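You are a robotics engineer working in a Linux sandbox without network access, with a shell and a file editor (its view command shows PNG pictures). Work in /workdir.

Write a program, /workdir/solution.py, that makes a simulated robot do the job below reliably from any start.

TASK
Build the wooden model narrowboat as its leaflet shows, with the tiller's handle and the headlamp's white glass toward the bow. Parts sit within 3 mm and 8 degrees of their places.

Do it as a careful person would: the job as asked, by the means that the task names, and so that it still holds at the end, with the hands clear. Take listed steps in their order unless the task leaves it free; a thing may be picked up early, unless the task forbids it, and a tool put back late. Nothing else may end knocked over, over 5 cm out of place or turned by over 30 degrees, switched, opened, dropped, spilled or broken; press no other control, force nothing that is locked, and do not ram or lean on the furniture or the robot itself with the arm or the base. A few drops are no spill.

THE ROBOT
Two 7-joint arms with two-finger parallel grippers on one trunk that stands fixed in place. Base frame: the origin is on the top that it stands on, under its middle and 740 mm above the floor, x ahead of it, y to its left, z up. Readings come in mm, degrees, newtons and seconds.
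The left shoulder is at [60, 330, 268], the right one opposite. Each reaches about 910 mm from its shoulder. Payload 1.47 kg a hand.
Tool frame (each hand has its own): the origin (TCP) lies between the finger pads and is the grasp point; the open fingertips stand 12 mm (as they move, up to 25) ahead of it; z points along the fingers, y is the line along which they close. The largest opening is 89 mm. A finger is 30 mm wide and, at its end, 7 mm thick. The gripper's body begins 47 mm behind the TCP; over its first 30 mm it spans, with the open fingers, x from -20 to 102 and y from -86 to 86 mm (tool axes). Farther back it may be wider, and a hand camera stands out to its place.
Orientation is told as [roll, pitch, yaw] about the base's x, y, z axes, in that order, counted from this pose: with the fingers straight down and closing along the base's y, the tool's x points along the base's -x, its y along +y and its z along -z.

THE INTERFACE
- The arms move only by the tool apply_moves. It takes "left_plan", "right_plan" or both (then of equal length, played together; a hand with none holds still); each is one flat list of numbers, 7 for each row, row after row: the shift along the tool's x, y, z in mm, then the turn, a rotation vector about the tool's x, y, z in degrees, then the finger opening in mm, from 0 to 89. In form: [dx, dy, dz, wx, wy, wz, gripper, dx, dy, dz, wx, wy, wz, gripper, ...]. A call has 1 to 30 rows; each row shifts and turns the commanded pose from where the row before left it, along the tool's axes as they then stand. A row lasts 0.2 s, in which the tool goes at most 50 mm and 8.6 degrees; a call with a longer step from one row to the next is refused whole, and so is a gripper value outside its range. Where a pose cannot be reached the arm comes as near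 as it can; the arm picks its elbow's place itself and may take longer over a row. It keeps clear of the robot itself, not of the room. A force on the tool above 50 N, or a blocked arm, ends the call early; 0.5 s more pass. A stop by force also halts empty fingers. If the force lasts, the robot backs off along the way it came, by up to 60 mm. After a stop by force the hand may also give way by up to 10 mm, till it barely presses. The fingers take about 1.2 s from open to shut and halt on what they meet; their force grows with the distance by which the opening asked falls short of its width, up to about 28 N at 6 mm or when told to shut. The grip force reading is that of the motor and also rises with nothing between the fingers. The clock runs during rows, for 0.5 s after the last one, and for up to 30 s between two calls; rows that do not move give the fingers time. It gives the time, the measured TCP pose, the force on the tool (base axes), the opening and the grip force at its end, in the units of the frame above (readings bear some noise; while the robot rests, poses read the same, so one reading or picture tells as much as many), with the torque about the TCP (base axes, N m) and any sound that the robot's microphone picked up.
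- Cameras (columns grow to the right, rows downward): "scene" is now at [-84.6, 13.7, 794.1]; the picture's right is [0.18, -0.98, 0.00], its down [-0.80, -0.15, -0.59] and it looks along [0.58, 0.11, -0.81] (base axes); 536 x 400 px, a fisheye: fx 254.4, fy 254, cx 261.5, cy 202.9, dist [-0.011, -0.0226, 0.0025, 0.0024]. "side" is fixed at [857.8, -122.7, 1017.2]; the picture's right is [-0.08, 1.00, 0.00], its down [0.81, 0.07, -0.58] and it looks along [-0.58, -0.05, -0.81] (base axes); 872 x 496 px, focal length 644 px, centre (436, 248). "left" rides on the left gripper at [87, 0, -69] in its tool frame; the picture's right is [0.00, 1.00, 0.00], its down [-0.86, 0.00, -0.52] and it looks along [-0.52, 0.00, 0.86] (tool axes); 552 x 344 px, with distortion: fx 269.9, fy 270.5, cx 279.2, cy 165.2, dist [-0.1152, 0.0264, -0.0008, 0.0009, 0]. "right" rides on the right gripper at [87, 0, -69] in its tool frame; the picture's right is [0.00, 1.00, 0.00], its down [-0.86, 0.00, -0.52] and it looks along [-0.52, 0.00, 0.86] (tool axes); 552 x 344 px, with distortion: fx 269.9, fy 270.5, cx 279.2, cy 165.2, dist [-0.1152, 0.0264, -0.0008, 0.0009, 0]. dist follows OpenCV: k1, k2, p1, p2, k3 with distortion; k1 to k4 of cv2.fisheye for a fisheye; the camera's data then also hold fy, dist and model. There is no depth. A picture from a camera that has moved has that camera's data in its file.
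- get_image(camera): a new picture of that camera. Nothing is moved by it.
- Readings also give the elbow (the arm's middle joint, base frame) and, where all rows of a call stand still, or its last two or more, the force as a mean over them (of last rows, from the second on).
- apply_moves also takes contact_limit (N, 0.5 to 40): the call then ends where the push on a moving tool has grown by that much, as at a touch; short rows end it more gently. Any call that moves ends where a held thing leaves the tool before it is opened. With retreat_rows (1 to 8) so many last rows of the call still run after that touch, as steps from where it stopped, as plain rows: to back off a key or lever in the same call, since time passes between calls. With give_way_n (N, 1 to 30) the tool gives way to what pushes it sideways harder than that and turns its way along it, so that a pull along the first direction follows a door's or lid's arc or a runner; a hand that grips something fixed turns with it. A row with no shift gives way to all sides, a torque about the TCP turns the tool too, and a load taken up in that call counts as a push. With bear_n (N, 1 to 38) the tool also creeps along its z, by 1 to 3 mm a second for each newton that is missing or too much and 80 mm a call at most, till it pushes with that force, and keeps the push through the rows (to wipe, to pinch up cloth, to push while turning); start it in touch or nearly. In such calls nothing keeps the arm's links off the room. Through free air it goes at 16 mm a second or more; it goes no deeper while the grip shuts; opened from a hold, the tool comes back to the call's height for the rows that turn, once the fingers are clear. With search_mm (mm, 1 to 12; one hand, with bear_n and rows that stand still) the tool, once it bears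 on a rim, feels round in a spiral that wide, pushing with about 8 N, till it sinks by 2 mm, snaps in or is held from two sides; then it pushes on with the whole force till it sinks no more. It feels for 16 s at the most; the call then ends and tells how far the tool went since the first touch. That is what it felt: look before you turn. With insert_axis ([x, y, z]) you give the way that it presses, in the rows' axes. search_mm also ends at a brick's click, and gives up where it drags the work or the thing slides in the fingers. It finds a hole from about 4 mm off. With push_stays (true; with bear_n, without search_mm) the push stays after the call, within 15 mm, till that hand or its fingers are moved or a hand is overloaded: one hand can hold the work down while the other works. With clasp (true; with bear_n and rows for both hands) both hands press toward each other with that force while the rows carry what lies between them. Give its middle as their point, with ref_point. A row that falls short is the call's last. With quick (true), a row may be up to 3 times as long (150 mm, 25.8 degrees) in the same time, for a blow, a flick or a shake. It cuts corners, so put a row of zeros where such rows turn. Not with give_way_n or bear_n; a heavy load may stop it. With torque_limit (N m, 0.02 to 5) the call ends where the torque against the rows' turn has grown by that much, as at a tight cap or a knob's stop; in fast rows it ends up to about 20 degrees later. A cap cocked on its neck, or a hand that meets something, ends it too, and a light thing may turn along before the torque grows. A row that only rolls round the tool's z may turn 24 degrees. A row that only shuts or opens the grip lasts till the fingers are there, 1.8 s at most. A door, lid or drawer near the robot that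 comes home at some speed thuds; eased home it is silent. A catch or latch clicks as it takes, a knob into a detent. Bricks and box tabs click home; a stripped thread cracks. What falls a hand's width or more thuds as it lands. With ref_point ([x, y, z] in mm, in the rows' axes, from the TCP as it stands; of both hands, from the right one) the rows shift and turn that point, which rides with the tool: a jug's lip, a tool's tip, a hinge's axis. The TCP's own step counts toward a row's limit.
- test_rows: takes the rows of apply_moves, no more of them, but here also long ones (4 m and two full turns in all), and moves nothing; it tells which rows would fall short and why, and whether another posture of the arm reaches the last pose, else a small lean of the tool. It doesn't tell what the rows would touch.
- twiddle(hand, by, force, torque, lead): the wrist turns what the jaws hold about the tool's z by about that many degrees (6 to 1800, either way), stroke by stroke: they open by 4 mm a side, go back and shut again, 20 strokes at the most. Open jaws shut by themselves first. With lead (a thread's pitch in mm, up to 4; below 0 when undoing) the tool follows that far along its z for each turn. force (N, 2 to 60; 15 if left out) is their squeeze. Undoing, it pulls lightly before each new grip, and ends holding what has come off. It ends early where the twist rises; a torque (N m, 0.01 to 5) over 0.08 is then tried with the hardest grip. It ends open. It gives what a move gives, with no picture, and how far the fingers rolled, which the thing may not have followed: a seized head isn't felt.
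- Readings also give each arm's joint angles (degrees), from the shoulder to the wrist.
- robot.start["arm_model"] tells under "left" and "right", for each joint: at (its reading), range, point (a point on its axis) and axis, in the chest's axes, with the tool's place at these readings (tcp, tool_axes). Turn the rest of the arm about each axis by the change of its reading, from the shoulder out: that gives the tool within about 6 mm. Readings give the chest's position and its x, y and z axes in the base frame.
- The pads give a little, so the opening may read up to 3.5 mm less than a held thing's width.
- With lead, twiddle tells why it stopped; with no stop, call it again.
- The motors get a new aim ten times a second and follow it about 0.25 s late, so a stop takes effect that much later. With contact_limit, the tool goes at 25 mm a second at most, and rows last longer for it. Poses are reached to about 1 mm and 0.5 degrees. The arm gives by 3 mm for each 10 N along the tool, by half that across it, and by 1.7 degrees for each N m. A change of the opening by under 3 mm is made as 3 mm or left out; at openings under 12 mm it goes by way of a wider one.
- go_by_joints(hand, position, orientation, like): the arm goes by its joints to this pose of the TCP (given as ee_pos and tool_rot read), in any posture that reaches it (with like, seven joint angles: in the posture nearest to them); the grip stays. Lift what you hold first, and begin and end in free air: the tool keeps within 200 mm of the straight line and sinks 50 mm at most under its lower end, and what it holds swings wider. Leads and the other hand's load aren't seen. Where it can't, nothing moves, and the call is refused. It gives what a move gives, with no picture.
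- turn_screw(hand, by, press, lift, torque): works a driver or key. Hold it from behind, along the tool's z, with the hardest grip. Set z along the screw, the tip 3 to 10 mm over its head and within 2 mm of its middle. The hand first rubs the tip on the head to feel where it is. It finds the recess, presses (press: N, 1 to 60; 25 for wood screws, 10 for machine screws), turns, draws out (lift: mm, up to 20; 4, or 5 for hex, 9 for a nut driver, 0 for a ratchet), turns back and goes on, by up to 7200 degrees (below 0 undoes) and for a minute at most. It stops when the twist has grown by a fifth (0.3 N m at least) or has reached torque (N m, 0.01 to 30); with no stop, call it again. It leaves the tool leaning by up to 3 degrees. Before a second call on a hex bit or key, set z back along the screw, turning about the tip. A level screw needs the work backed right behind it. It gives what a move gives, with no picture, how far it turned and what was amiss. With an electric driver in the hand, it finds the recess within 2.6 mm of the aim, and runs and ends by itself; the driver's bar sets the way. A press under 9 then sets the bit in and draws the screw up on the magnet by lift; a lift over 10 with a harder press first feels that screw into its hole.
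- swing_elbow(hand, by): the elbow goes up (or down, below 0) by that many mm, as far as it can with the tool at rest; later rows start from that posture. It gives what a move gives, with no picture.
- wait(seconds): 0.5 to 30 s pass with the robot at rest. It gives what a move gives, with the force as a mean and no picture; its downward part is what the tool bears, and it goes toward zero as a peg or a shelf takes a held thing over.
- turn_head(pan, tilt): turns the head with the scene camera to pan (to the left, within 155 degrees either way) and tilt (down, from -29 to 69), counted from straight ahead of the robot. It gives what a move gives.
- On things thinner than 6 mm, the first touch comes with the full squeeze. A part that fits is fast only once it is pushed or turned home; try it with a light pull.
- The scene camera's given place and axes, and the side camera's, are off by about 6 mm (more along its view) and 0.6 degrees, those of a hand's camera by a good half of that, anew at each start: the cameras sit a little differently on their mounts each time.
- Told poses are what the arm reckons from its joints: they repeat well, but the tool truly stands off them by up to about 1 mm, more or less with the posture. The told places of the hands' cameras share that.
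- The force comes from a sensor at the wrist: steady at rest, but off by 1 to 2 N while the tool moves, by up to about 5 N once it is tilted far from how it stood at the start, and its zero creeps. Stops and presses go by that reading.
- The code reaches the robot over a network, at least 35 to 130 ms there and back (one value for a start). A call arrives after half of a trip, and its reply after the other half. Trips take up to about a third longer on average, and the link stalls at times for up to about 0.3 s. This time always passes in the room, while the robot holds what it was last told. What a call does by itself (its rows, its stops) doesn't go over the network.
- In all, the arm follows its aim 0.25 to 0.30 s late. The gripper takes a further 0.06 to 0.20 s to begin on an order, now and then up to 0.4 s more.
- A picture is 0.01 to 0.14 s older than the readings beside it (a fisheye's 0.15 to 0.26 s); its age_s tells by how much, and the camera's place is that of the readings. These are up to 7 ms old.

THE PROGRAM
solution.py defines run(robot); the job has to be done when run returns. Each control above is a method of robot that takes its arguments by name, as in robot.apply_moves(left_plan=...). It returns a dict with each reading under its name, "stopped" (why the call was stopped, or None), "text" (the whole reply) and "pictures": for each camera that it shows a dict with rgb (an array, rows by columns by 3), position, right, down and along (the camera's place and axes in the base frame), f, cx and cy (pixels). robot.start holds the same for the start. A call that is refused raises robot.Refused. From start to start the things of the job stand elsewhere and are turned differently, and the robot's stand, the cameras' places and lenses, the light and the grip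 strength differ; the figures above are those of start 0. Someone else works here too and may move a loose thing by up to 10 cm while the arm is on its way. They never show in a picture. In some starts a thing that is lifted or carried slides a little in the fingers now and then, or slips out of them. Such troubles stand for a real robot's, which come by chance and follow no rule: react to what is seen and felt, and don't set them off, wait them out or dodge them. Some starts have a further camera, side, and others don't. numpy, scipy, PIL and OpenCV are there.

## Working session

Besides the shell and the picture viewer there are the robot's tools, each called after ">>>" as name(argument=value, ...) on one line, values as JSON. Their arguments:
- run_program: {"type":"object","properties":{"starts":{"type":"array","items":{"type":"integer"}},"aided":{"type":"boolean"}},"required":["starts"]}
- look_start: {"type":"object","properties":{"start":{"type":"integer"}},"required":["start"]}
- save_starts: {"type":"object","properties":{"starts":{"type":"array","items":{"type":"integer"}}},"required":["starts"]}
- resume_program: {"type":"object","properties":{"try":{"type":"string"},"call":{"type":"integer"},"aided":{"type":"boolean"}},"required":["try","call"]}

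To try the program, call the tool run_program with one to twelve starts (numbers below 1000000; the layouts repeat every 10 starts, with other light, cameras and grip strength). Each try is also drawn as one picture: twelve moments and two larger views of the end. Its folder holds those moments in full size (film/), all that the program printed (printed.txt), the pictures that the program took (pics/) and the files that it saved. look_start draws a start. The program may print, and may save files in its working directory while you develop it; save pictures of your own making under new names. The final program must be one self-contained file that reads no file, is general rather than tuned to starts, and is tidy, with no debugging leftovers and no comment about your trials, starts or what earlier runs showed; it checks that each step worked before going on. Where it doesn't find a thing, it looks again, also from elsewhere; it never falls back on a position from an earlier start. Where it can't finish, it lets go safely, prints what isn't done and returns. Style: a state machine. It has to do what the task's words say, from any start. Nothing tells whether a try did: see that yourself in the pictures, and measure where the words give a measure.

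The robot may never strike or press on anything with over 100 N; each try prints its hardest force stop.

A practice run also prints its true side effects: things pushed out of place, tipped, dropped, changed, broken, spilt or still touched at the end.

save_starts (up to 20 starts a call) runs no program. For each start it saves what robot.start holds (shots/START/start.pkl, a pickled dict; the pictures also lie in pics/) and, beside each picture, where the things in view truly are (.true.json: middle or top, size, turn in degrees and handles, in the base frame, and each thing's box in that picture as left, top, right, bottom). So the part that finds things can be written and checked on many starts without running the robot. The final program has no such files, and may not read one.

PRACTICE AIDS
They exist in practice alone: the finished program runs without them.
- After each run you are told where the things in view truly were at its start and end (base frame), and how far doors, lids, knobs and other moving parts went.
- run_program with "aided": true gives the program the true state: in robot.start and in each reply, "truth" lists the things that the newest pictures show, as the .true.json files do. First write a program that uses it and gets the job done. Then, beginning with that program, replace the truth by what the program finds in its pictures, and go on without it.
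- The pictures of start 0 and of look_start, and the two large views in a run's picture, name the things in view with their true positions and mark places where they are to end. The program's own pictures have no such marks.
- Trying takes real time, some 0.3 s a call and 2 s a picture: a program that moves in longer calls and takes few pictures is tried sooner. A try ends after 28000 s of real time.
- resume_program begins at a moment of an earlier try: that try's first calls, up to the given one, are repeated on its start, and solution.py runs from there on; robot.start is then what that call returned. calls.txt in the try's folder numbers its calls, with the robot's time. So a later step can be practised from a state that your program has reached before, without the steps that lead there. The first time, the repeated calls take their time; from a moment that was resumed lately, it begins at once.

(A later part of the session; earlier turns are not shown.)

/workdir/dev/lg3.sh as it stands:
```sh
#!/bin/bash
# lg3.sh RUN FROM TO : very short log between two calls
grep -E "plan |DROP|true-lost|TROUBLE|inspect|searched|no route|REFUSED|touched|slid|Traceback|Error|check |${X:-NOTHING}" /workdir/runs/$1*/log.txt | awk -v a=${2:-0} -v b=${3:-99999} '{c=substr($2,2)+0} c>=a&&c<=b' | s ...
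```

>>> run_program(starts=[270,271,272,273,274,275,276,277,278,279])

```text
start 270: the program ran to its end; ended at 1346 s after 756 calls; force stops 0; side effects: none; picture: runs/044_start270/film.png
truly, at the start (base frame, mm): model hull middle [210.0, -70.0, 26.0], turned -77.0 degrees; red cabin middle [381.0, 282.0, 21.0], turned 128.0 degrees; blue cabin middle [366.0, 375.0, 17.0], turned -8.0 degrees; green cabin middle [193.0, 228.0, 21.0], turned 97.0 degrees; cabin roof middle [368.0, -77.0, 21.0], turned -82.0 degrees; model chimney middle [424.0, -538.0, 7.0], turned 30.0 degrees; model water can middle [137.0, -500.0, 10.0], turned 63.0 degrees; mushroom vent middle [375.0, -241.0, 12.0], turned -156.0 degrees; mushroom vent middle [515.0, -353.0, 12.0], turned 147.0 degrees; model life ring middle [177.0, -457.0, 5.0], turned 163.0 degrees; model tiller middle [381.0, -346.0, 6.0], turned 152.0 degrees; bow board middle [257.0, -500.0, 32.0], turned -91.0 degrees; model headlamp middle [171.0, -315.0, 18.0], turned -96.0 degrees; model boat leaflet middle [535.0, -63.0, 133.0], turned -91.0 degrees; roof rest middle [368.0, -77.0, 6.0], turned -82.0 degrees; peg board middle [294.0, -423.0, 8.0], turned -91.0 degrees
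truly, at the end (base frame, mm): model hull middle [210.0, -70.0, 26.0], turned -77.0 degrees; red cabin middle [187.0, 33.0, 63.0], turned 103.0 degrees; blue cabin middle [200.0, -27.0, 59.0], turned -77.0 degrees; green cabin middle [220.0, -110.0, 63.0], turned 103.0 degrees; cabin roof middle [206.0, -50.0, 85.0], turned -77.0 degrees; model chimney middle [182.0, 55.0, 98.0], turned -25.0 degrees; model water can middle [194.0, 4.0, 93.0], turned 34.0 degrees; mushroom vent middle [203.0, -35.0, 88.0], turned -116.0 degrees; mushroom vent middle [229.0, -149.0, 88.0], turned -141.0 degrees; model life ring middle [212.0, -76.0, 89.0], turned -146.0 degrees; model tiller middle [174.0, 88.0, 63.0], turned -77.0 degrees; bow board middle [238.0, -192.0, 58.0], turned 103.0 degrees; model headlamp middle [246.0, -228.0, 51.0], turned -77.0 degrees
The narrowboat is built.

start 271: the program ran to its end; ended at 1379 s after 749 calls; force stops 0; side effects: none; picture: runs/044_start271/film.png
truly, at the start (base frame, mm): model hull middle [205.0, 80.0, 26.0], turned -90.0 degrees; red cabin middle [408.0, 454.0, 21.0], turned -66.0 degrees; blue cabin middle [282.0, 543.0, 17.0], turned -70.0 degrees; green cabin middle [229.0, 377.0, 21.0], turned -15.0 degrees; cabin roof middle [322.0, 109.0, 21.0], turned 87.0 degrees; model chimney middle [97.0, -151.0, 7.0], turned 116.0 degrees; model water can middle [322.0, -56.0, 10.0], turned -78.0 degrees; mushroom vent middle [372.0, -215.0, 12.0], turned -169.0 degrees; mushroom vent middle [58.0, -229.0, 12.0], turned -53.0 degrees; model life ring middle [330.0, -410.0, 5.0], turned 158.0 degrees; model tiller middle [367.0, -281.0, 6.0], turned 168.0 degrees; bow board middle [207.0, -379.0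, 32.0], turned -92.0 degrees; model headlamp middle [110.0, -41.0, 18.0], turned 164.0 degrees; model boat leaflet middle [489.0, 127.0, 133.0], turned -92.0 degrees; roof rest middle [331.0, 66.0, 6.0], turned -90.0 degrees; black relay middle [570.0, -220.0, 26.0], turned 0.0 degrees
truly, at the end (base frame, mm): model hull middle [206.0, 78.0, 26.0], turned -90.0 degrees; red cabin middle [206.0, 183.0, 63.0], turned -90.0 degrees; blue cabin middle [206.0, 123.0, 59.0], turned -90.0 degrees; green cabin middle [206.0, 37.0, 63.0], turned -90.0 degrees; cabin roof middle [206.0, 98.0, 85.0], turned -90.0 degrees; model chimney middle [207.0, 205.0, 98.0], turned 58.0 degrees; model water can middle [207.0, 153.0, 93.0], turned -51.0 degrees; mushroom vent middle [206.0, 113.0, 88.0], turned -169.0 degrees; mushroom vent middle [205.0, -4.0, 88.0], turned -87.0 degrees; model life ring middle [206.0, 70.0, 89.0], turned -119.0 degrees; model tiller middle [206.0, 240.0, 63.0], turned -90.0 degrees; bow board middle [206.0, -46.0, 58.0], turned 90.0 degrees; model headlamp middle [205.0, -84.0, 51.0], turned -90.0 degrees
The narrowboat is built.

start 272: the program ran to its end; ended at 1899 s after 1019 calls; force stops 0; side effects: none; picture: runs/044_start272/film.png
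truly, at the start (base frame, mm): model hull middle [264.0, -89.0, 26.0], turned -91.0 degrees; red cabin middle [445.0, 209.0, 21.0], turned -177.0 degrees; blue cabin middle [117.0, -11.0, 17.0], turned -24.0 degrees; green cabin middle [212.0, 222.0, 21.0], turned -92.0 degrees; cabin roof middle [376.0, -31.0, 21.0], turned -86.0 degrees; model chimney middle [104.0, -197.0, 7.0], turned -145.0 degrees; model water can middle [345.0, -296.0, 10.0], turned -167.0 degrees; mushroom vent middle [159.0, -467.0, 12.0], turned -51.0 degrees; mushroom vent middle [174.0, -398.0, 12.0], turned 112.0 degrees; model life ring middle [420.0, -318.0, 5.0], turned -89.0 degrees; model tiller middle [265.0, -587.0, 6.0], turned 173.0 degrees; bow board middle [255.0, -503.0, 32.0], turned -90.0 degrees; model headlamp middle [123.0, -568.0, 18.0], turned 8.0 degrees; model boat leaflet middle [543.0, -50.0, 133.0], turned -91.0 degrees; roof rest middle [376.0, -31.0, 6.0], turned -86.0 degrees; large orange fuse middle [674.0, -315.0, 23.0], turned -90.0 degrees
truly, at the end (base frame, mm): model hull middle [264.0, -89.0, 26.0], turned -91.0 degrees; red cabin middle [265.0, 16.0, 63.0], turned 89.0 degrees; blue cabin middle [264.0, -45.0, 59.0], turned -91.0 degrees; green cabin middle [264.0, -131.0, 63.0], turned -91.0 degrees; cabin roof middle [264.0, -70.0, 85.0], turned -91.0 degrees; model chimney middle [266.0, 37.0, 98.0], turned -62.0 degrees; model water can middle [265.0, -15.0, 93.0], turned -139.0 degrees; mushroom vent middle [263.0, -172.0, 88.0], turned 14.0 degrees; mushroom vent middle [265.0, -55.0, 88.0], turned 68.0 degrees; model life ring middle [265.0, -97.0, 89.0], turned -40.0 degrees; model tiller middle [265.0, 72.0, 63.0], turned -91.0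 degrees; bow board middle [262.0, -214.0, 58.0], turned 89.0 degrees; model headlamp middle [262.0, -252.0, 51.0], turned -90.0 degrees
Setback in CARRY: the left arm was stopped on its way: stopped in row 6 (left hand): the held thing left the tool; the commanded pose is now the measured one
Setback in CARRY: the left arm was stopped on its way: stopped in row 7 (left hand): the held thing left the tool; the commanded pose is now the measured one
Setback in CARRY: the left arm was stopped on its way: stopped in row 7 (left hand): the held thing left the tool; the commanded pose is now the measured one
Setback in CARRY: the right arm was stopped on its way: stopped in row 4 (right hand): the held thing left the tool; the commanded pose is now the measured one
The narrowboat is built.

start 273: the program ran to its end; ended at 1348 s after 762 calls; force stops 0; side effects: none; picture: runs/044_start273/film.png
truly, at the start (base frame, mm): model hull middle [245.0, 16.0, 26.0], turned -90.0 degrees; red cabin middle [104.0, 174.0, 21.0], turned -101.0 degrees; blue cabin middle [394.0, 355.0, 17.0], turned 5.0 degrees; green cabin middle [518.0, 343.0, 21.0], turned -83.0 degrees; cabin roof middle [357.0, 16.0, 21.0], turned -85.0 degrees; model chimney middle [126.0, 91.0, 7.0], turned -35.0 degrees; model water can middle [459.0, -222.0, 10.0], turned -149.0 degrees; mushroom vent middle [421.0, -265.0, 12.0], turned -6.0 degrees; mushroom vent middle [388.0, -147.0, 12.0], turned 55.0 degrees; model life ring middle [182.0, -284.0, 5.0], turned -169.0 degrees; model tiller middle [348.0, -187.0, 6.0], turned -154.0 degrees; bow board middle [255.0, -403.0, 32.0], turned -90.0 degrees; model headlamp middle [83.0, -133.0, 18.0], turned 80.0 degrees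; model boat leaflet middle [526.0, 38.0, 133.0], turned -92.0 degrees; roof rest middle [357.0, 16.0, 6.0], turned -85.0 degrees; peg board middle [290.0, -325.0, 8.0], turned -90.0 degrees
truly, at the end (base frame, mm): model hull middle [245.0, 16.0, 26.0], turned -90.0 degrees; red cabin middle [245.0, 122.0, 63.0], turned 90.0 degrees; blue cabin middle [244.0, 60.0, 59.0], turned -89.0 degrees; green cabin middle [245.0, -25.0, 63.0], turned -90.0 degrees; cabin roof middle [244.0, 37.0, 85.0], turned -90.0 degrees; model chimney middle [245.0, 145.0, 98.0], turned 67.0 degrees; model water can middle [245.0, 93.0, 93.0], turned -39.0 degrees; mushroom vent middle [244.0, 53.0, 88.0], turned 52.0 degrees; mushroom vent middle [244.0, -64.0, 88.0], turned 78.0 degrees; model life ring middle [245.0, 9.0, 89.0], turned -165.0 degrees; model tiller middle [244.0, 178.0, 63.0], turned -90.0 degrees; bow board middle [246.0, -109.0, 58.0], turned -90.0 degrees; model headlamp middle [246.0, -146.0, 51.0], turned -89.0 degrees
The narrowboat is built.

start 274: the program ran to its end; ended at 1613 s after 902 calls; force stops 0; side effects: none; picture: runs/044_start274/film.png
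truly, at the start (base frame, mm): model hull middle [256.0, 29.0, 26.0], turned -90.0 degrees; red cabin middle [481.0, 340.0, 21.0], turned 77.0 degrees; blue cabin middle [283.0, 466.0, 17.0], turned 102.0 degrees; green cabin middle [253.0, 339.0, 21.0], turned 158.0 degrees; cabin roof middle [389.0, 68.0, 21.0], turned -86.0 degrees; model chimney middle [99.0, -64.0, 7.0], turned 63.0 degrees; model water can middle [408.0, -383.0, 10.0], turned -41.0 degrees; mushroom vent middle [135.0, -9.0, 12.0], turned -157.0 degrees; mushroom vent middle [387.0, -144.0, 12.0], turned 20.0 degrees; model life ring middle [310.0, -328.0, 5.0], turned 50.0 degrees; model tiller middle [460.0, -235.0, 6.0], turned 176.0 degrees; bow board middle [162.0, -416.0, 32.0], turned -104.0 degrees; model headlamp middle [382.0, -215.0, 18.0], turned -153.0 degrees; model boat leaflet middle [547.0, 44.0, 133.0], turned -90.0 degrees; roof rest middle [389.0, 68.0, 6.0], turned -86.0 degrees; peg board middle [214.0, -348.0, 8.0], turned -104.0 degrees
truly, at the end (base frame, mm): model hull middle [256.0, 29.0, 26.0], turned -90.0 degrees; red cabin middle [256.0, 134.0, 63.0], turned 90.0 degrees; blue cabin middle [255.0, 74.0, 59.0], turned 90.0 degrees; green cabin middle [256.0, -13.0, 63.0], turned 90.0 degrees; cabin roof middle [256.0, 49.0, 85.0], turned -90.0 degrees; model chimney middle [255.0, 156.0, 98.0], turned 16.0 degrees; model water can middle [256.0, 104.0, 93.0], turned -34.0 degrees; mushroom vent middle [256.0, -52.0, 88.0], turned -170.0 degrees; mushroom vent middle [256.0, 64.0, 88.0], turned 46.0 degrees; model life ring middle [256.0, 21.0, 89.0], turned 81.0 degrees; model tiller middle [255.0, 190.0, 63.0], turned -90.0 degrees; bow board middle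 [256.0, -96.0, 58.0], turned -89.0 degrees; model headlamp middle [255.0, -134.0, 51.0], turned -90.0 degrees
Setback in CARRY: the left arm was stopped on its way: stopped in row 8 (left hand): the held thing left the tool; the commanded pose is now the measured one
The narrowboat is built.

start 275: the program ran to its end; ended at 1373 s after 743 calls; force stops 0; side effects: none; picture: runs/044_start275/film.png
truly, at the start (base frame, mm): model hull middle [245.0, 113.0, 26.0], turned -93.0 degrees; red cabin middle [405.0, 516.0, 21.0], turned 45.0 degrees; blue cabin middle [354.0, 367.0, 17.0], turned -3.0 degrees; green cabin middle [204.0, 464.0, 21.0], turned -147.0 degrees; cabin roof middle [379.0, 137.0, 21.0], turned -87.0 degrees; model chimney middle [438.0, -181.0, 7.0], turned -54.0 degrees; model water can middle [84.0, -128.0, 10.0], turned 81.0 degrees; mushroom vent middle [497.0, -288.0, 12.0], turned 9.0 degrees; model life ring middle [241.0, -182.0, 21.0], turned -177.0 degrees; model tiller middle [522.0, -153.0, 6.0], turned 47.0 degrees; bow board middle [255.0, -303.0, 32.0], turned -90.0 degrees; model headlamp middle [384.0, -52.0, 18.0], turned -93.0 degrees; model boat leaflet middle [528.0, 140.0, 133.0], turned -89.0 degrees; peg board middle [290.0, -225.0, 8.0], turned -90.0 degrees; roof rest middle [379.0, 137.0, 6.0], turned -87.0 degrees; black relay middle [620.0, -170.0, 26.0], turned 0.0 degrees
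truly, at the end (base frame, mm): model hull middle [245.0, 113.0, 26.0], turned -93.0 degrees; red cabin middle [251.0, 218.0, 63.0], turned 87.0 degrees; blue cabin middle [248.0, 157.0, 59.0], turned -93.0 degrees; green cabin middle [243.0, 72.0, 63.0], turned 87.0 degrees; cabin roof middle [247.0, 133.0, 85.0], turned -93.0 degrees; model chimney middle [252.0, 240.0, 98.0], turned 66.0 degrees; model water can middle [250.0, 188.0, 93.0], turned -115.0 degrees; mushroom vent middle [242.0, 31.0, 88.0], turned -161.0 degrees; mushroom vent middle [248.0, 148.0, 88.0], turned 78.0 degrees; model life ring middle [245.0, 105.0, 89.0], turned -96.0 degrees; model tiller middle [254.0, 275.0, 63.0], turned -93.0 degrees; bow board middle [239.0, -11.0, 58.0], turned -92.0 degrees; model headlamp middle [236.0, -49.0, 51.0], turned -93.0 degrees
Setback in CARRY: the left arm was stopped on its way: stopped in row 7 (left hand): the held thing left the tool; the commanded pose is now the measured one
Setback in RELEASE: a move of the right hand ended early: it fell short
The narrowboat is built.

start 276: the program ran to its end; ended at 1383 s after 760 calls; force stops 0; side effects: none; picture: runs/044_start276/film.png
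truly, at the start (base frame, mm): model hull middle [255.0, -70.0, 26.0], turned -90.0 degrees; red cabin middle [124.0, 88.0, 21.0], turned -46.0 degrees; blue cabin middle [224.0, 403.0, 17.0], turned -101.0 degrees; green cabin middle [275.0, 256.0, 21.0], turned -36.0 degrees; cabin roof middle [369.0, -33.0, 21.0], turned -92.0 degrees; model chimney middle [411.0, -426.0, 7.0], turned 66.0 degrees; model water can middle [523.0, -311.0, 10.0], turned -152.0 degrees; mushroom vent middle [477.0, -459.0, 12.0], turned -146.0 degrees; mushroom vent middle [45.0, -476.0, 12.0], turned 81.0 degrees; model life ring middle [367.0, -444.0, 15.0], turned 85.0 degrees; model tiller middle [403.0, -288.0, 6.0], turned 81.0 degrees; bow board middle [255.0, -503.0, 32.0], turned -90.0 degrees; model headlamp middle [172.0, -461.0, 18.0], turned -152.0 degrees; model boat leaflet middle [531.0, -22.0, 133.0], turned -90.0 degrees; roof rest middle [369.0, -33.0, 6.0], turned -92.0 degrees; peg board middle [290.0, -425.0, 8.0], turned -90.0 degrees
truly, at the end (base frame, mm): model hull middle [255.0, -70.0, 26.0], turned -90.0 degrees; red cabin middle [255.0, 35.0, 63.0], turned -90.0 degrees; blue cabin middle [255.0, -26.0, 59.0], turned 90.0 degrees; green cabin middle [255.0, -112.0, 63.0], turned -90.0 degrees; cabin roof middle [254.0, -51.0, 85.0], turned -90.0 degrees; model chimney middle [254.0, 56.0, 98.0], turned 114.0 degrees; model water can middle [254.0, 5.0, 93.0], turned -37.0 degrees; mushroom vent middle [255.0, -36.0, 88.0], turned -72.0 degrees; mushroom vent middle [254.0, -152.0, 88.0], turned -166.0 degrees; model life ring middle [254.0, -78.0, 89.0], turned -146.0 degrees; model tiller middle [255.0, 91.0, 63.0], turned -90.0 degrees; bow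 board middle [255.0, -195.0, 58.0], turned 90.0 degrees; model headlamp middle [255.0, -233.0, 51.0], turned -90.0 degrees
The narrowboat is built.

start 277: the program ran to its end; ended at 1426 s after 780 calls; force stops 0; side effects: none; picture: runs/044_start277/film.png
truly, at the start (base frame, mm): model hull middle [224.0, 27.0, 26.0], turned -93.0 degrees; red cabin middle [462.0, 328.0, 21.0], turned -78.0 degrees; blue cabin middle [465.0, 478.0, 17.0], turned -59.0 degrees; green cabin middle [207.0, 373.0, 21.0], turned 109.0 degrees; cabin roof middle [367.0, 62.0, 21.0], turned -92.0 degrees; model chimney middle [403.0, -146.0, 7.0], turned -126.0 degrees; model water can middle [296.0, -140.0, 10.0], turned 101.0 degrees; mushroom vent middle [494.0, -330.0, 12.0], turned 108.0 degrees; mushroom vent middle [87.0, -160.0, 12.0], turned -63.0 degrees; model life ring middle [396.0, -466.0, 5.0], turned -127.0 degrees; model tiller middle [390.0, -258.0, 6.0], turned 129.0 degrees; bow board middle [229.0, -441.0, 32.0], turned -86.0 degrees; model headlamp middle [475.0, -215.0, 18.0], turned 39.0 degrees; model boat leaflet middle [534.0, 34.0, 133.0], turned -92.0 degrees; roof rest middle [367.0, 62.0, 6.0], turned -92.0 degrees; peg board middle [259.0, -360.0, 8.0], turned -86.0 degrees
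truly, at the end (base frame, mm): model hull middle [224.0, 27.0, 26.0], turned -93.0 degrees; red cabin middle [230.0, 131.0, 63.0], turned 87.0 degrees; blue cabin middle [227.0, 71.0, 59.0], turned -93.0 degrees; green cabin middle [222.0, -15.0, 63.0], turned 87.0 degrees; cabin roof middle [226.0, 46.0, 85.0], turned -93.0 degrees; model chimney middle [231.0, 153.0, 98.0], turned 51.0 degrees; model water can middle [229.0, 101.0, 93.0], turned -117.0 degrees; mushroom vent middle [226.0, 61.0, 88.0], turned 176.0 degrees; mushroom vent middle [221.0, -55.0, 88.0], turned -34.0 degrees; model life ring middle [224.0, 19.0, 89.0], turned -43.0 degrees; model tiller middle [234.0, 188.0, 63.0], turned -94.0 degrees; bow board middle [217.0, -98.0, 58.0], turned 86.0 degrees; model headlamp middle [214.0, -136.0, 51.0], turned -94.0 degrees
The narrowboat is built.

start 278: the program ran to its end; ended at 1505 s after 808 calls; force stops 0; side effects: none; picture: runs/044_start278/film.png
truly, at the start (base frame, mm): model hull middle [269.0, 189.0, 26.0], turned -89.0 degrees; red cabin middle [63.0, 129.0, 21.0], turned -58.0 degrees; blue cabin middle [343.0, 479.0, 17.0], turned 27.0 degrees; green cabin middle [136.0, 507.0, 21.0], turned 78.0 degrees; cabin roof middle [372.0, 137.0, 21.0], turned -89.0 degrees; model chimney middle [546.0, -305.0, 7.0], turned -52.0 degrees; model water can middle [488.0, -176.0, 10.0], turned 137.0 degrees; mushroom vent middle [406.0, -153.0, 12.0], turned 50.0 degrees; mushroom vent middle [161.0, -283.0, 12.0], turned 82.0 degrees; model life ring middle [184.0, -230.0, 5.0], turned -154.0 degrees; model tiller middle [227.0, -44.0, 6.0], turned -113.0 degrees; bow board middle [257.0, -287.0, 32.0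], turned -92.0 degrees; model headlamp middle [88.0, -234.0, 18.0], turned 120.0 degrees; model boat leaflet middle [541.0, 151.0, 133.0], turned -91.0 degrees; peg board middle [294.0, -210.0, 8.0], turned -92.0 degrees; roof rest middle [372.0, 137.0, 6.0], turned -89.0 degrees
truly, at the end (base frame, mm): model hull middle [266.0, 186.0, 26.0], turned -89.0 degrees; red cabin middle [265.0, 291.0, 63.0], turned -89.0 degrees; blue cabin middle [265.0, 230.0, 59.0], turned -90.0 degrees; green cabin middle [266.0, 145.0, 63.0], turned -90.0 degrees; cabin roof middle [266.0, 206.0, 85.0], turned -89.0 degrees; model chimney middle [265.0, 314.0, 98.0], turned -39.0 degrees; model water can middle [266.0, 262.0, 93.0], turned -36.0 degrees; mushroom vent middle [266.0, 222.0, 88.0], turned 93.0 degrees; mushroom vent middle [267.0, 104.0, 88.0], turned 69.0 degrees; model life ring middle [267.0, 178.0, 89.0], turned -120.0 degrees; model tiller middle [264.0, 347.0, 63.0], turned -90.0 degrees; bow board middle [267.0, 61.0, 58.0], turned -89.0 degrees; model headlamp middle [267.0, 24.0, 51.0], turned -89.0 degrees
Setback in CARRY: the left arm was stopped on its way: stopped in row 8 (left hand): the held thing left the tool; the commanded pose is now the measured one
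The narrowboat is built.

start 279: the program ran to its end; ended at 1396 s after 748 calls; force stops 0; side effects: none; picture: runs/044_start279/film.png
truly, at the start (base frame, mm): model hull middle [205.0, -20.0, 26.0], turned -90.0 degrees; red cabin middle [246.0, 258.0, 21.0], turned -45.0 degrees; blue cabin middle [76.0, 204.0, 17.0], turned 38.0 degrees; green cabin middle [382.0, 304.0, 21.0], turned -46.0 degrees; cabin roof middle [330.0, -19.0, 21.0], turned -92.0 degrees; model chimney middle [106.0, -80.0, 7.0], turned 135.0 degrees; model water can middle [351.0, -330.0, 10.0], turned -108.0 degrees; mushroom vent middle [384.0, -478.0, 12.0], turned -173.0 degrees; mushroom vent middle [322.0, -267.0, 12.0], turned -142.0 degrees; model life ring middle [289.0, -181.0, 5.0], turned 108.0 degrees; model tiller middle [105.0, -217.0, 6.0], turned 85.0 degrees; bow board middle [179.0, -446.0, 32.0], turned -87.0 degrees; model headlamp middle [376.0, -380.0, 18.0], turned 88.0 degrees; model boat leaflet middle [483.0, -7.0, 133.0], turned -88.0 degrees; roof rest middle [330.0, -19.0, 6.0], turned -92.0 degrees; peg board middle [210.0, -367.0, 8.0], turned -87.0 degrees
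truly, at the end (base frame, mm): model hull middle [205.0, -20.0, 26.0], turned -90.0 degrees; red cabin middle [205.0, 85.0, 63.0], turned -90.0 degrees; blue cabin middle [205.0, 24.0, 59.0], turned 90.0 degrees; green cabin middle [205.0, -62.0, 63.0], turned -90.0 degrees; cabin roof middle [205.0, -1.0, 85.0], turned -90.0 degrees; model chimney middle [205.0, 107.0, 98.0], turned -115.0 degrees; model water can middle [205.0, 55.0, 93.0], turned -39.0 degrees; mushroom vent middle [205.0, -102.0, 88.0], turned -87.0 degrees; mushroom vent middle [205.0, 15.0, 88.0], turned -146.0 degrees; model life ring middle [206.0, -28.0, 89.0], turned 126.0 degrees; model tiller middle [205.0, 142.0, 63.0], turned -90.0 degrees; bow board middle [205.0, -145.0, 58.0], turned 90.0 degrees; model headlamp middle [205.0, -182.0, 51.0], turned -90.0 degrees
The narrowboat is built.
```

```bash
cd /workdir; grep -B14 -A4 "fell short" runs/044_start275/log.txt | grep -v shown | cut -c1-150; grep "plan tiller" runs/044_start275/log.txt runs/042_start265/log.txt | cut -c1-150; for s in 271 278; do echo "== $s"; dev/lg3.sh 044_start$s 190 | grep -vE "check \[-?[01]\.[0-9] -?[01]\.[0-9] -?[01]\.[0-9]\]|plan .* seat"; done; grep -h -B1 -A2 " bore " runs/04[24]*/log.txt | grep -E "bore|searched" | cut -c7-60 | tr '\n' ';'
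```

```text
 1276 c613 == ALIGN tiller t=1141
 1278 c615 held 0.16 [-0.00 -0.40 0.05] [0.02 -0.60 -0.05] 
 1278 c615 boat 0.73 737 <245.68 112.98 -0.12 | 0.16 -0.04 -93.02>
 1281 c619 held 0.00 [-0.00 -0.30 0.02] [0.20 -0.34 -0.01] 
 1281 c619 boat 0.66 1347 <245.68 112.86 -0.12 | 0.26 -0.05 -93.04>
 1281 c619 == INSERT tiller t=1147
 1283 c621 after settle [-0.49 0.80 11.35] 0.20
 1284 c622 descended [-1.27 0.74 1.06] [-0.60 -2.90 7.90]
 1286 c623 pushed [-1.51 0.70 1.00]
 1286 c624 == RELEASE tiller t=1156
 1288 c626 TROUBLE a move of the right hand ended early: it fell short
 1288 c626 == RECOVER tiller t=1159
 1289 c627 == CHOOSE tiller t=1161
 1289 c627 == SEARCH tiller t=1161
 1300 c634 boat 0.81 1073 <245.98 112.33 -0.28 | 0.08 -0.15 -92.96>
runs/044_start275/log.txt: 1219 c565 plan tiller@[522.10 -153.20 7.00]t90m0.68 right 111.49 detour 12 0.00 0.00
runs/044_start275/log.txt: 1247 c588 plan tiller@[465.60 -179.00 7.80]t90m0.00 right 72.01 seat 12 60.00 30.01
runs/042_start265/log.txt: 1097 c586 plan tiller@[522.30 -152.60 6.20]t90m0.76 right 104.02 detour 12 0.00 0.00
runs/042_start265/log.txt: 1131 c607 plan tiller@[465.40 -195.00 7.50]t89m0.00 right 72.18 seat 12 60.00 29.96
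== 271
c190 inspect [91 -152 12] chimney 3 chimney@[97 -150 7.8]t89m0.6
c388 plan can@[321 -55 11]t91m0.7 left 113 detour 20 15 15
c422 check [-251 72 -74] (283 92)
c554 plan tiller@[366 -281 6.5]t90m0.7 left 116 detour 12 0.0 0.0
c582 check [503 209 -33] (561 113)
c627 searched [1.8 0.5 3.9] [-0.1 2.5 6.4]
c635 held 0.1 [1.9 -0.1 3.5] [-0.1 0.2 0.1] slid
== 278
c204 inspect [549 -301 12] chimney 3 chimney@[545 -305 8.0]t90m0.6
c279 searched [2.6 -3.1 -3.3] [3.3 -5.1 6.6]
c360 plan chimney@[545 -305 8.0]t90m0.6 right 135 detour 13 0.0 0.0
c388 check [619 180 -77] (653 87)
c580 plan tiller@[227 -44 6.4]t90m0.7 left 138 detour 58 0.0 35
c635 inspect [477 -167 12] tiller 3 tiller@[483 -173 6.7]t90m0.8
c700 TROUBLE left arm was stopped on its way: stopped in row 8 (left hand): left tool
c720 inspect [294 -145 27] bow board 3 bow board@[295 -158 40]t1m0.6
c746 searched [-0.7 -0.4 0.6] [0.2 0.0 0.5]
c226 bore [0.30 0.21 6.82] [-2.60 -3.50 8.20];c262 bore [0.51 0.21 6.45] [-3.80 -3.70 10.80];c347 bore [-0.45 0.65 6.93] [-2.30 6.70 9.90];c383 bore [0.82 0.11 3.50] [-3.50 2.90 11.60];c646 bore [0.11 1.16 7.78] [0.00 -6.20 9.70];c264 bore [-0.36 -0.38 6.48] [-3.40 3.90 8.90];c648 bore [-0.96 1.36 2.76] [3.50 -1.70 5.40];c797 bore [0.28 -0.31 6.60] [-2.00 4.40 9.10];c534 bore [-0.25 0.59 -1.15] [-0.20 -5.70 10.60];c345 bore [0.22 0.30 -0.25] [-3.20 3.40 9.30];c624 bore [-0.62 0.65 5.14] [-0.70 -4.50 10.20];c656 bore [0.06 0.86 0.85] [0.20 -4.90 7.50];c372 bore [0.06 0.64 0.13] [-0.40 5.50 8.10];c269 bore [-0.31 0.25 7.26] [-0.80 6.30 11.00];c543 bore [0.85 -0.02 3.77] [-2.70 5.60 10.70];c748 bore [-0.80 0.07 8.56] [-1.50 -1.20 8.50];c277 bore [-0.40 0.38 7.29] [-3.90 3.40 9.10];c279 searched [2.61 -3.19 -3.31] [3.30 -5.10 6.60];c744 bore [-0.14 0.13 7.45] [-3.40 4.30 10.30];
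```

>>> run_program(starts=[280,281,282,283,284,285,286,287,288,289])

```text
start 280: the program ran to its end; ended at 1362 s after 736 calls; force stops 0; side effects: none; picture: runs/045_start280/film.png
truly, at the start (base frame, mm): model hull middle [210.0, -70.0, 26.0], turned -77.0 degrees; red cabin middle [381.0, 282.0, 21.0], turned 128.0 degrees; blue cabin middle [366.0, 375.0, 17.0], turned -8.0 degrees; green cabin middle [193.0, 228.0, 21.0], turned 97.0 degrees; cabin roof middle [368.0, -77.0, 21.0], turned -82.0 degrees; model chimney middle [424.0, -538.0, 7.0], turned 30.0 degrees; model water can middle [137.0, -500.0, 10.0], turned 63.0 degrees; mushroom vent middle [375.0, -241.0, 12.0], turned -156.0 degrees; mushroom vent middle [515.0, -353.0, 12.0], turned 147.0 degrees; model life ring middle [177.0, -457.0, 5.0], turned 163.0 degrees; model tiller middle [381.0, -346.0, 6.0], turned 152.0 degrees; bow board middle [257.0, -500.0, 32.0], turned -91.0 degrees; model headlamp middle [171.0, -315.0, 18.0], turned -96.0 degrees; model boat leaflet middle [535.0, -63.0, 133.0], turned -91.0 degrees; roof rest middle [368.0, -77.0, 6.0], turned -82.0 degrees; large orange fuse middle [674.0, -315.0, 23.0], turned -90.0 degrees
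truly, at the end (base frame, mm): model hull middle [210.0, -70.0, 26.0], turned -77.0 degrees; red cabin middle [186.0, 33.0, 63.0], turned 103.0 degrees; blue cabin middle [200.0, -27.0, 59.0], turned -77.0 degrees; green cabin middle [219.0, -110.0, 63.0], turned 103.0 degrees; cabin roof middle [206.0, -50.0, 85.0], turned -77.0 degrees; model chimney middle [181.0, 55.0, 98.0], turned -28.0 degrees; model water can middle [193.0, 3.0, 93.0], turned -11.0 degrees; mushroom vent middle [202.0, -35.0, 88.0], turned -109.0 degrees; mushroom vent middle [229.0, -149.0, 88.0], turned -136.0 degrees; model life ring middle [212.0, -77.0, 89.0], turned -141.0 degrees; model tiller middle [174.0, 87.0, 63.0], turned -76.0 degrees; bow board middle [238.0, -192.0, 58.0], turned 103.0 degrees; model headlamp middle [246.0, -228.0, 51.0], turned -77.0 degrees
The narrowboat is built.

start 281: the program ran to its end; ended at 1347 s after 744 calls; force stops 0; side effects: none; picture: runs/045_start281/film.png
truly, at the start (base frame, mm): model hull middle [205.0, 80.0, 26.0], turned -90.0 degrees; red cabin middle [408.0, 454.0, 21.0], turned -66.0 degrees; blue cabin middle [282.0, 543.0, 17.0], turned -70.0 degrees; green cabin middle [229.0, 377.0, 21.0], turned -15.0 degrees; cabin roof middle [322.0, 109.0, 21.0], turned 87.0 degrees; model chimney middle [97.0, -151.0, 7.0], turned 116.0 degrees; model water can middle [322.0, -56.0, 10.0], turned -78.0 degrees; mushroom vent middle [372.0, -215.0, 12.0], turned -169.0 degrees; mushroom vent middle [58.0, -229.0, 12.0], turned -53.0 degrees; model life ring middle [330.0, -410.0, 5.0], turned 158.0 degrees; model tiller middle [367.0, -281.0, 6.0], turned 168.0 degrees; bow board middle [207.0,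 -379.0, 32.0], turned -92.0 degrees; model headlamp middle [110.0, -41.0, 18.0], turned 164.0 degrees; model boat leaflet middle [489.0, 127.0, 133.0], turned -92.0 degrees; black relay middle [570.0, -220.0, 26.0], turned 0.0 degrees; roof rest middle [331.0, 66.0, 6.0], turned -90.0 degrees
truly, at the end (base frame, mm): model hull middle [205.0, 80.0, 26.0], turned -90.0 degrees; red cabin middle [205.0, 185.0, 63.0], turned -90.0 degrees; blue cabin middle [205.0, 124.0, 59.0], turned -90.0 degrees; green cabin middle [205.0, 39.0, 63.0], turned -90.0 degrees; cabin roof middle [205.0, 100.0, 85.0], turned -90.0 degrees; model chimney middle [205.0, 208.0, 98.0], turned 52.0 degrees; model water can middle [205.0, 156.0, 93.0], turned -52.0 degrees; mushroom vent middle [205.0, 116.0, 88.0], turned -167.0 degrees; mushroom vent middle [205.0, -1.0, 88.0], turned -88.0 degrees; model life ring middle [205.0, 73.0, 89.0], turned -113.0 degrees; model tiller middle [205.0, 241.0, 63.0], turned -90.0 degrees; bow board middle [205.0, -45.0, 58.0], turned 90.0 degrees; model headlamp middle [205.0, -82.0, 51.0], turned -90.0 degrees
The narrowboat is built.

start 282: the program ran to its end; ended at 1531 s after 830 calls; force stops 0; side effects: none; picture: runs/045_start282/film.png
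truly, at the start (base frame, mm): model hull middle [264.0, -89.0, 26.0], turned -91.0 degrees; red cabin middle [445.0, 209.0, 21.0], turned -177.0 degrees; blue cabin middle [117.0, -11.0, 17.0], turned -24.0 degrees; green cabin middle [212.0, 222.0, 21.0], turned -92.0 degrees; cabin roof middle [376.0, -31.0, 21.0], turned -86.0 degrees; model chimney middle [104.0, -197.0, 7.0], turned -145.0 degrees; model water can middle [345.0, -296.0, 10.0], turned -167.0 degrees; mushroom vent middle [159.0, -467.0, 12.0], turned -51.0 degrees; mushroom vent middle [174.0, -398.0, 12.0], turned 112.0 degrees; model life ring middle [420.0, -318.0, 5.0], turned -89.0 degrees; model tiller middle [265.0, -587.0, 6.0], turned 173.0 degrees; bow board middle [255.0, -503.0, 32.0], turned -90.0 degrees; model headlamp middle [123.0, -568.0, 18.0], turned 8.0 degrees; model boat leaflet middle [543.0, -50.0, 133.0], turned -91.0 degrees; roof rest middle [376.0, -31.0, 6.0], turned -86.0 degrees
truly, at the end (base frame, mm): model hull middle [255.0, -95.0, 26.0], turned -91.0 degrees; red cabin middle [257.0, 10.0, 63.0], turned 89.0 degrees; blue cabin middle [257.0, -51.0, 59.0], turned -91.0 degrees; green cabin middle [254.0, -136.0, 63.0], turned -91.0 degrees; cabin roof middle [256.0, -75.0, 85.0], turned -91.0 degrees; model chimney middle [258.0, 33.0, 98.0], turned -69.0 degrees; model water can middle [257.0, -19.0, 93.0], turned -40.0 degrees; mushroom vent middle [256.0, -59.0, 88.0], turned 45.0 degrees; mushroom vent middle [254.0, -176.0, 88.0], turned 157.0 degrees; model life ring middle [255.0, -102.0, 89.0], turned -43.0 degrees; model tiller middle [258.0, 66.0, 63.0], turned -91.0 degrees; bow board middle [253.0, -220.0, 58.0], turned 89.0 degrees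; model headlamp middle [253.0, -257.0, 51.0], turned -91.0 degrees
Setback in CARRY: the left arm was stopped on its way: stopped in row 7 (left hand): the held thing left the tool; the commanded pose is now the measured one
The narrowboat is built.

start 283: the program ran to its end; ended at 1332 s after 734 calls; force stops 0; side effects: none; picture: runs/045_start283/film.png
truly, at the start (base frame, mm): model hull middle [245.0, 16.0, 26.0], turned -90.0 degrees; red cabin middle [104.0, 174.0, 21.0], turned -101.0 degrees; blue cabin middle [394.0, 355.0, 17.0], turned 5.0 degrees; green cabin middle [518.0, 343.0, 21.0], turned -83.0 degrees; cabin roof middle [357.0, 16.0, 21.0], turned -85.0 degrees; model chimney middle [126.0, 91.0, 7.0], turned -35.0 degrees; model water can middle [459.0, -222.0, 10.0], turned -149.0 degrees; mushroom vent middle [421.0, -265.0, 12.0], turned -6.0 degrees; mushroom vent middle [388.0, -147.0, 12.0], turned 55.0 degrees; model life ring middle [182.0, -284.0, 5.0], turned -169.0 degrees; model tiller middle [348.0, -187.0, 6.0], turned -154.0 degrees; bow board middle [255.0, -403.0, 32.0], turned -90.0 degrees; model headlamp middle [83.0, -133.0, 18.0], turned 80.0 degrees; model boat leaflet middle [526.0, 38.0, 133.0], turned -92.0 degrees; roof rest middle [357.0, 16.0, 6.0], turned -85.0 degrees; peg board middle [290.0, -325.0, 8.0], turned -90.0 degrees
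truly, at the end (base frame, mm): model hull middle [245.0, 16.0, 26.0], turned -90.0 degrees; red cabin middle [245.0, 122.0, 63.0], turned 90.0 degrees; blue cabin middle [245.0, 60.0, 59.0], turned -90.0 degrees; green cabin middle [245.0, -25.0, 63.0], turned 90.0 degrees; cabin roof middle [245.0, 37.0, 85.0], turned -90.0 degrees; model chimney middle [245.0, 144.0, 98.0], turned 52.0 degrees; model water can middle [245.0, 92.0, 93.0], turned -35.0 degrees; mushroom vent middle [246.0, 52.0, 88.0], turned 50.0 degrees; mushroom vent middle [245.0, -65.0, 88.0], turned 83.0 degrees; model life ring middle [246.0, 9.0, 89.0], turned 118.0 degrees; model tiller middle [244.0, 178.0, 63.0], turned -90.0 degrees; bow board middle [246.0, -109.0, 58.0], turned -90.0 degrees; model headlamp middle [245.0, -146.0, 51.0], turned -90.0 degrees
The narrowboat is built.

start 284: the program ran to its end; ended at 1312 s after 757 calls; force stops 0; side effects: none; picture: runs/045_start284/film.png
truly, at the start (base frame, mm): model hull middle [256.0, 29.0, 26.0], turned -90.0 degrees; red cabin middle [481.0, 340.0, 21.0], turned 77.0 degrees; blue cabin middle [283.0, 466.0, 17.0], turned 102.0 degrees; green cabin middle [253.0, 339.0, 21.0], turned 158.0 degrees; cabin roof middle [389.0, 68.0, 21.0], turned -86.0 degrees; model chimney middle [99.0, -64.0, 7.0], turned 63.0 degrees; model water can middle [408.0, -383.0, 10.0], turned -41.0 degrees; mushroom vent middle [135.0, -9.0, 12.0], turned -157.0 degrees; mushroom vent middle [387.0, -144.0, 12.0], turned 20.0 degrees; model life ring middle [310.0, -328.0, 5.0], turned 50.0 degrees; model tiller middle [460.0, -235.0, 6.0], turned 176.0 degrees; model headlamp middle [382.0, -215.0, 18.0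], turned -153.0 degrees; model boat leaflet middle [547.0, 44.0, 133.0], turned -90.0 degrees; roof rest middle [389.0, 68.0, 6.0], turned -86.0 degrees; black relay middle [620.0, -270.0, 26.0], turned 0.0 degrees; grey relay middle [620.0, -360.0, 26.0], turned 0.0 degrees
truly, at the end (base frame, mm): model hull middle [256.0, 29.0, 26.0], turned -90.0 degrees; red cabin middle [256.0, 134.0, 63.0], turned 90.0 degrees; blue cabin middle [256.0, 73.0, 59.0], turned 90.0 degrees; green cabin middle [256.0, -12.0, 63.0], turned 90.0 degrees; cabin roof middle [255.0, 49.0, 85.0], turned -90.0 degrees; model chimney middle [256.0, 157.0, 98.0], turned 54.0 degrees; model water can middle [256.0, 105.0, 93.0], turned -36.0 degrees; mushroom vent middle [256.0, 65.0, 88.0], turned 165.0 degrees; mushroom vent middle [255.0, -52.0, 88.0], turned 81.0 degrees; model life ring middle [255.0, 22.0, 89.0], turned 86.0 degrees; model tiller middle [256.0, 191.0, 63.0], turned -90.0 degrees; bow board middle [255.0, -96.0, 58.0], turned -90.0 degrees; model headlamp middle [255.0, -133.0, 51.0], turned -90.0 degrees
Setback in GRASP: the left hand was stopped as it rose: stopped in row 5 (left hand): the held thing left the tool; the commanded pose is now the measured one
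The narrowboat is built.

start 285: the program ran to its end; ended at 1658 s after 908 calls; force stops 0; side effects: none; picture: runs/045_start285/film.png
truly, at the start (base frame, mm): model hull middle [245.0, 113.0, 26.0], turned -93.0 degrees; red cabin middle [405.0, 516.0, 21.0], turned 45.0 degrees; blue cabin middle [354.0, 367.0, 17.0], turned -3.0 degrees; green cabin middle [204.0, 464.0, 21.0], turned -147.0 degrees; cabin roof middle [379.0, 137.0, 21.0], turned -87.0 degrees; model chimney middle [438.0, -181.0, 7.0], turned -54.0 degrees; model water can middle [84.0, -128.0, 10.0], turned 81.0 degrees; mushroom vent middle [24.0, 81.0, 12.0], turned -145.0 degrees; mushroom vent middle [497.0, -288.0, 12.0], turned 9.0 degrees; model life ring middle [241.0, -182.0, 21.0], turned -177.0 degrees; model tiller middle [522.0, -153.0, 6.0], turned 47.0 degrees; bow board middle [255.0, -303.0, 32.0], turned -90.0 degrees; model headlamp middle [384.0, -52.0, 18.0], turned -93.0 degrees; model boat leaflet middle [528.0, 140.0, 133.0], turned -89.0 degrees; black relay middle [620.0, -170.0, 26.0], turned 0.0 degrees; peg board middle [290.0, -225.0, 8.0], turned -90.0 degrees
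truly, at the end (base frame, mm): model hull middle [245.0, 113.0, 26.0], turned -93.0 degrees; red cabin middle [251.0, 218.0, 63.0], turned 87.0 degrees; blue cabin middle [248.0, 157.0, 59.0], turned -93.0 degrees; green cabin middle [244.0, 71.0, 63.0], turned 87.0 degrees; cabin roof middle [247.0, 132.0, 85.0], turned -93.0 degrees; model chimney middle [253.0, 239.0, 98.0], turned 135.0 degrees; model water can middle [251.0, 187.0, 93.0], turned -111.0 degrees; mushroom vent middle [248.0, 148.0, 88.0], turned -166.0 degrees; mushroom vent middle [242.0, 31.0, 88.0], turned 95.0 degrees; model life ring middle [245.0, 104.0, 89.0], turned 148.0 degrees; model tiller middle [254.0, 274.0, 63.0], turned -91.0 degrees; bow board middle [239.0, -12.0, 58.0], turned -93.0 degrees; model headlamp middle [237.0, -49.0, 51.0], turned -93.0 degrees
Setback in CARRY: the left arm was stopped on its way: stopped in row 7 (left hand): the held thing left the tool; the commanded pose is now the measured one
Setback in CARRY: the left arm was stopped on its way: stopped in row 6 (left hand): the held thing left the tool; the commanded pose is now the measured one
Setback in CARRY: the left arm was stopped on its way: stopped in row 7 (left hand): the held thing left the tool; the commanded pose is now the measured one
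The narrowboat is built.

start 286: the program ran to its end; ended at 1403 s after 747 calls; force stops 0; side effects: none; picture: runs/045_start286/film.png
truly, at the start (base frame, mm): model hull middle [255.0, -70.0, 26.0], turned -90.0 degrees; red cabin middle [124.0, 88.0, 21.0], turned -46.0 degrees; blue cabin middle [224.0, 403.0, 17.0], turned -101.0 degrees; green cabin middle [275.0, 256.0, 21.0], turned -36.0 degrees; cabin roof middle [369.0, -33.0, 21.0], turned -92.0 degrees; model chimney middle [411.0, -426.0, 7.0], turned 66.0 degrees; model water can middle [523.0, -311.0, 10.0], turned -152.0 degrees; mushroom vent middle [477.0, -459.0, 12.0], turned -146.0 degrees; mushroom vent middle [45.0, -476.0, 12.0], turned 81.0 degrees; model life ring middle [367.0, -444.0, 15.0], turned 85.0 degrees; model tiller middle [403.0, -288.0, 6.0], turned 81.0 degrees; bow board middle [255.0, -503.0, 32.0], turned -90.0 degrees; model headlamp middle [172.0, -461.0, 18.0], turned -152.0 degrees; model boat leaflet middle [531.0, -22.0, 133.0], turned -90.0 degrees; roof rest middle [369.0, -33.0, 6.0], turned -92.0 degrees; peg board middle [290.0, -425.0, 8.0], turned -90.0 degrees
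truly, at the end (base frame, mm): model hull middle [255.0, -70.0, 26.0], turned -90.0 degrees; red cabin middle [255.0, 35.0, 63.0], turned -90.0 degrees; blue cabin middle [255.0, -26.0, 59.0], turned 90.0 degrees; green cabin middle [255.0, -112.0, 63.0], turned -90.0 degrees; cabin roof middle [254.0, -51.0, 85.0], turned -90.0 degrees; model chimney middle [255.0, 56.0, 98.0], turned 175.0 degrees; model water can middle [254.0, 4.0, 93.0], turned -39.0 degrees; mushroom vent middle [254.0, -153.0, 88.0], turned -21.0 degrees; mushroom vent middle [255.0, -36.0, 88.0], turned -81.0 degrees; model life ring middle [254.0, -78.0, 89.0], turned -147.0 degrees; model tiller middle [255.0, 91.0, 63.0], turned -90.0 degrees; bow board middle [255.0, -195.0, 58.0], turned 90.0 degrees; model headlamp middle [255.0, -233.0, 51.0], turned -91.0 degrees
Setback in GRASP: the vent is not seen between the fingers
The narrowboat is built.

start 287: the program ran to its end; ended at 1413 s after 805 calls; force stops 0; side effects: none; picture: runs/045_start287/film.png
truly, at the start (base frame, mm): model hull middle [224.0, 27.0, 26.0], turned -93.0 degrees; red cabin middle [462.0, 328.0, 21.0], turned -78.0 degrees; blue cabin middle [465.0, 478.0, 17.0], turned -59.0 degrees; green cabin middle [207.0, 373.0, 21.0], turned 109.0 degrees; cabin roof middle [367.0, 62.0, 21.0], turned -92.0 degrees; model chimney middle [403.0, -146.0, 7.0], turned -126.0 degrees; model water can middle [296.0, -140.0, 10.0], turned 101.0 degrees; mushroom vent middle [494.0, -330.0, 12.0], turned 108.0 degrees; mushroom vent middle [87.0, -160.0, 12.0], turned -63.0 degrees; model life ring middle [396.0, -466.0, 5.0], turned -127.0 degrees; model tiller middle [390.0, -258.0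, 6.0], turned 129.0 degrees; bow board middle [229.0, -441.0, 32.0], turned -86.0 degrees; model headlamp middle [475.0, -215.0, 18.0], turned 39.0 degrees; model boat leaflet middle [534.0, 34.0, 133.0], turned -92.0 degrees; roof rest middle [367.0, 62.0, 6.0], turned -92.0 degrees; peg board middle [259.0, -360.0, 8.0], turned -86.0 degrees
truly, at the end (base frame, mm): model hull middle [224.0, 27.0, 26.0], turned -93.0 degrees; red cabin middle [230.0, 131.0, 63.0], turned 87.0 degrees; blue cabin middle [227.0, 70.0, 59.0], turned -93.0 degrees; green cabin middle [222.0, -15.0, 63.0], turned 87.0 degrees; cabin roof middle [225.0, 45.0, 85.0], turned -93.0 degrees; model chimney middle [230.0, 153.0, 98.0], turned 8.0 degrees; model water can middle [228.0, 100.0, 93.0], turned -113.0 degrees; mushroom vent middle [219.0, -56.0, 88.0], turned 168.0 degrees; mushroom vent middle [225.0, 61.0, 88.0], turned -42.0 degrees; model life ring middle [224.0, 18.0, 89.0], turned -41.0 degrees; model tiller middle [233.0, 188.0, 63.0], turned -94.0 degrees; bow board middle [217.0, -98.0, 58.0], turned 87.0 degrees; model headlamp middle [215.0, -135.0, 51.0], turned -92.0 degrees
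Setback in CARRY: the left arm was stopped on its way: stopped in row 7 (left hand): the held thing left the tool; the commanded pose is now the measured one
The narrowboat is built.

start 288: the program ran to its end; ended at 1711 s after 926 calls; force stops 0; side effects: none; picture: runs/045_start288/film.png
truly, at the start (base frame, mm): model hull middle [269.0, 189.0, 26.0], turned -89.0 degrees; red cabin middle [63.0, 129.0, 21.0], turned -58.0 degrees; blue cabin middle [343.0, 479.0, 17.0], turned 27.0 degrees; green cabin middle [136.0, 507.0, 21.0], turned 78.0 degrees; cabin roof middle [372.0, 137.0, 21.0], turned -89.0 degrees; model chimney middle [546.0, -305.0, 7.0], turned -52.0 degrees; model water can middle [488.0, -176.0, 10.0], turned 137.0 degrees; mushroom vent middle [406.0, -153.0, 12.0], turned 50.0 degrees; mushroom vent middle [161.0, -283.0, 12.0], turned 82.0 degrees; model life ring middle [184.0, -230.0, 5.0], turned -154.0 degrees; model tiller middle [227.0, -44.0, 6.0], turned -113.0 degrees; bow board middle [257.0, -287.0, 32.0], turned -92.0 degrees; model headlamp middle [88.0, -234.0, 18.0], turned 120.0 degrees; model boat leaflet middle [541.0, 151.0, 133.0], turned -91.0 degrees; peg board middle [294.0, -210.0, 8.0], turned -92.0 degrees; roof rest middle [372.0, 137.0, 6.0], turned -89.0 degrees
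truly, at the end (base frame, mm): model hull middle [269.0, 189.0, 26.0], turned -89.0 degrees; red cabin middle [268.0, 294.0, 63.0], turned -90.0 degrees; blue cabin middle [268.0, 232.0, 59.0], turned -89.0 degrees; green cabin middle [269.0, 148.0, 63.0], turned -89.0 degrees; cabin roof middle [269.0, 208.0, 85.0], turned -89.0 degrees; model chimney middle [268.0, 315.0, 98.0], turned -37.0 degrees; model water can middle [268.0, 263.0, 93.0], turned -50.0 degrees; mushroom vent middle [269.0, 223.0, 88.0], turned 102.0 degrees; mushroom vent middle [270.0, 106.0, 88.0], turned 79.0 degrees; model life ring middle [269.0, 180.0, 89.0], turned -140.0 degrees; model tiller middle [267.0, 350.0, 63.0], turned -89.0 degrees; bow board middle [270.0, 64.0, 58.0], turned -89.0 degrees; model headlamp middle [270.0, 26.0, 51.0], turned -89.0 degrees
Setback in CARRY: the right arm was stopped on its way: stopped in row 1 (right hand): the held thing left the tool; the commanded pose is now the measured one
Setback in CARRY: the left arm was stopped on its way: stopped in row 6 (left hand): the held thing left the tool; the commanded pose is now the measured one
Setback in CARRY: the left arm was stopped on its way: stopped in row 8 (left hand): the held thing left the tool; the commanded pose is now the measured one
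The narrowboat is built.

start 289: the program ran to its end; ended at 1701 s after 885 calls; force stops 0; side effects: none; picture: runs/045_start289/film.png
truly, at the start (base frame, mm): model hull middle [205.0, -20.0, 26.0], turned -90.0 degrees; red cabin middle [246.0, 258.0, 21.0], turned -45.0 degrees; blue cabin middle [76.0, 204.0, 17.0], turned 38.0 degrees; green cabin middle [382.0, 304.0, 21.0], turned -46.0 degrees; cabin roof middle [330.0, -19.0, 21.0], turned -92.0 degrees; model chimney middle [106.0, -80.0, 7.0], turned 135.0 degrees; model water can middle [351.0, -330.0, 10.0], turned -108.0 degrees; mushroom vent middle [384.0, -478.0, 12.0], turned -173.0 degrees; mushroom vent middle [322.0, -267.0, 12.0], turned -142.0 degrees; model life ring middle [289.0, -181.0, 5.0], turned 108.0 degrees; model tiller middle [105.0, -217.0, 6.0], turned 85.0 degrees; bow board middle [179.0, -446.0, 32.0], turned -87.0 degrees; model headlamp middle [376.0, -380.0, 18.0], turned 88.0 degrees; model boat leaflet middle [483.0, -7.0, 133.0], turned -88.0 degrees; peg board middle [210.0, -367.0, 8.0], turned -87.0 degrees; black relay middle [570.0, -320.0, 26.0], turned 0.0 degrees
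truly, at the end (base frame, mm): model hull middle [205.0, -20.0, 26.0], turned -90.0 degrees; red cabin middle [205.0, 85.0, 63.0], turned -90.0 degrees; blue cabin middle [205.0, 24.0, 59.0], turned 90.0 degrees; green cabin middle [205.0, -61.0, 63.0], turned -90.0 degrees; cabin roof middle [206.0, 0.0, 85.0], turned -90.0 degrees; model chimney middle [206.0, 108.0, 98.0], turned -111.0 degrees; model water can middle [206.0, 56.0, 93.0], turned -71.0 degrees; mushroom vent middle [206.0, -101.0, 88.0], turned -105.0 degrees; mushroom vent middle [206.0, 16.0, 88.0], turned -135.0 degrees; model life ring middle [206.0, -27.0, 89.0], turned 138.0 degrees; model tiller middle [205.0, 142.0, 63.0], turned -90.0 degrees; bow board middle [205.0, -145.0, 58.0], turned 90.0 degrees; model headlamp middle [205.0, -183.0, 51.0], turned -90.0 degrees
Setback in CARRY: the right arm was stopped on its way: stopped in row 3 (right hand): the held thing left the tool; the commanded pose is now the measured one
Setback in GRASP: the vent is not seen between the fingers
The narrowboat is built.
```

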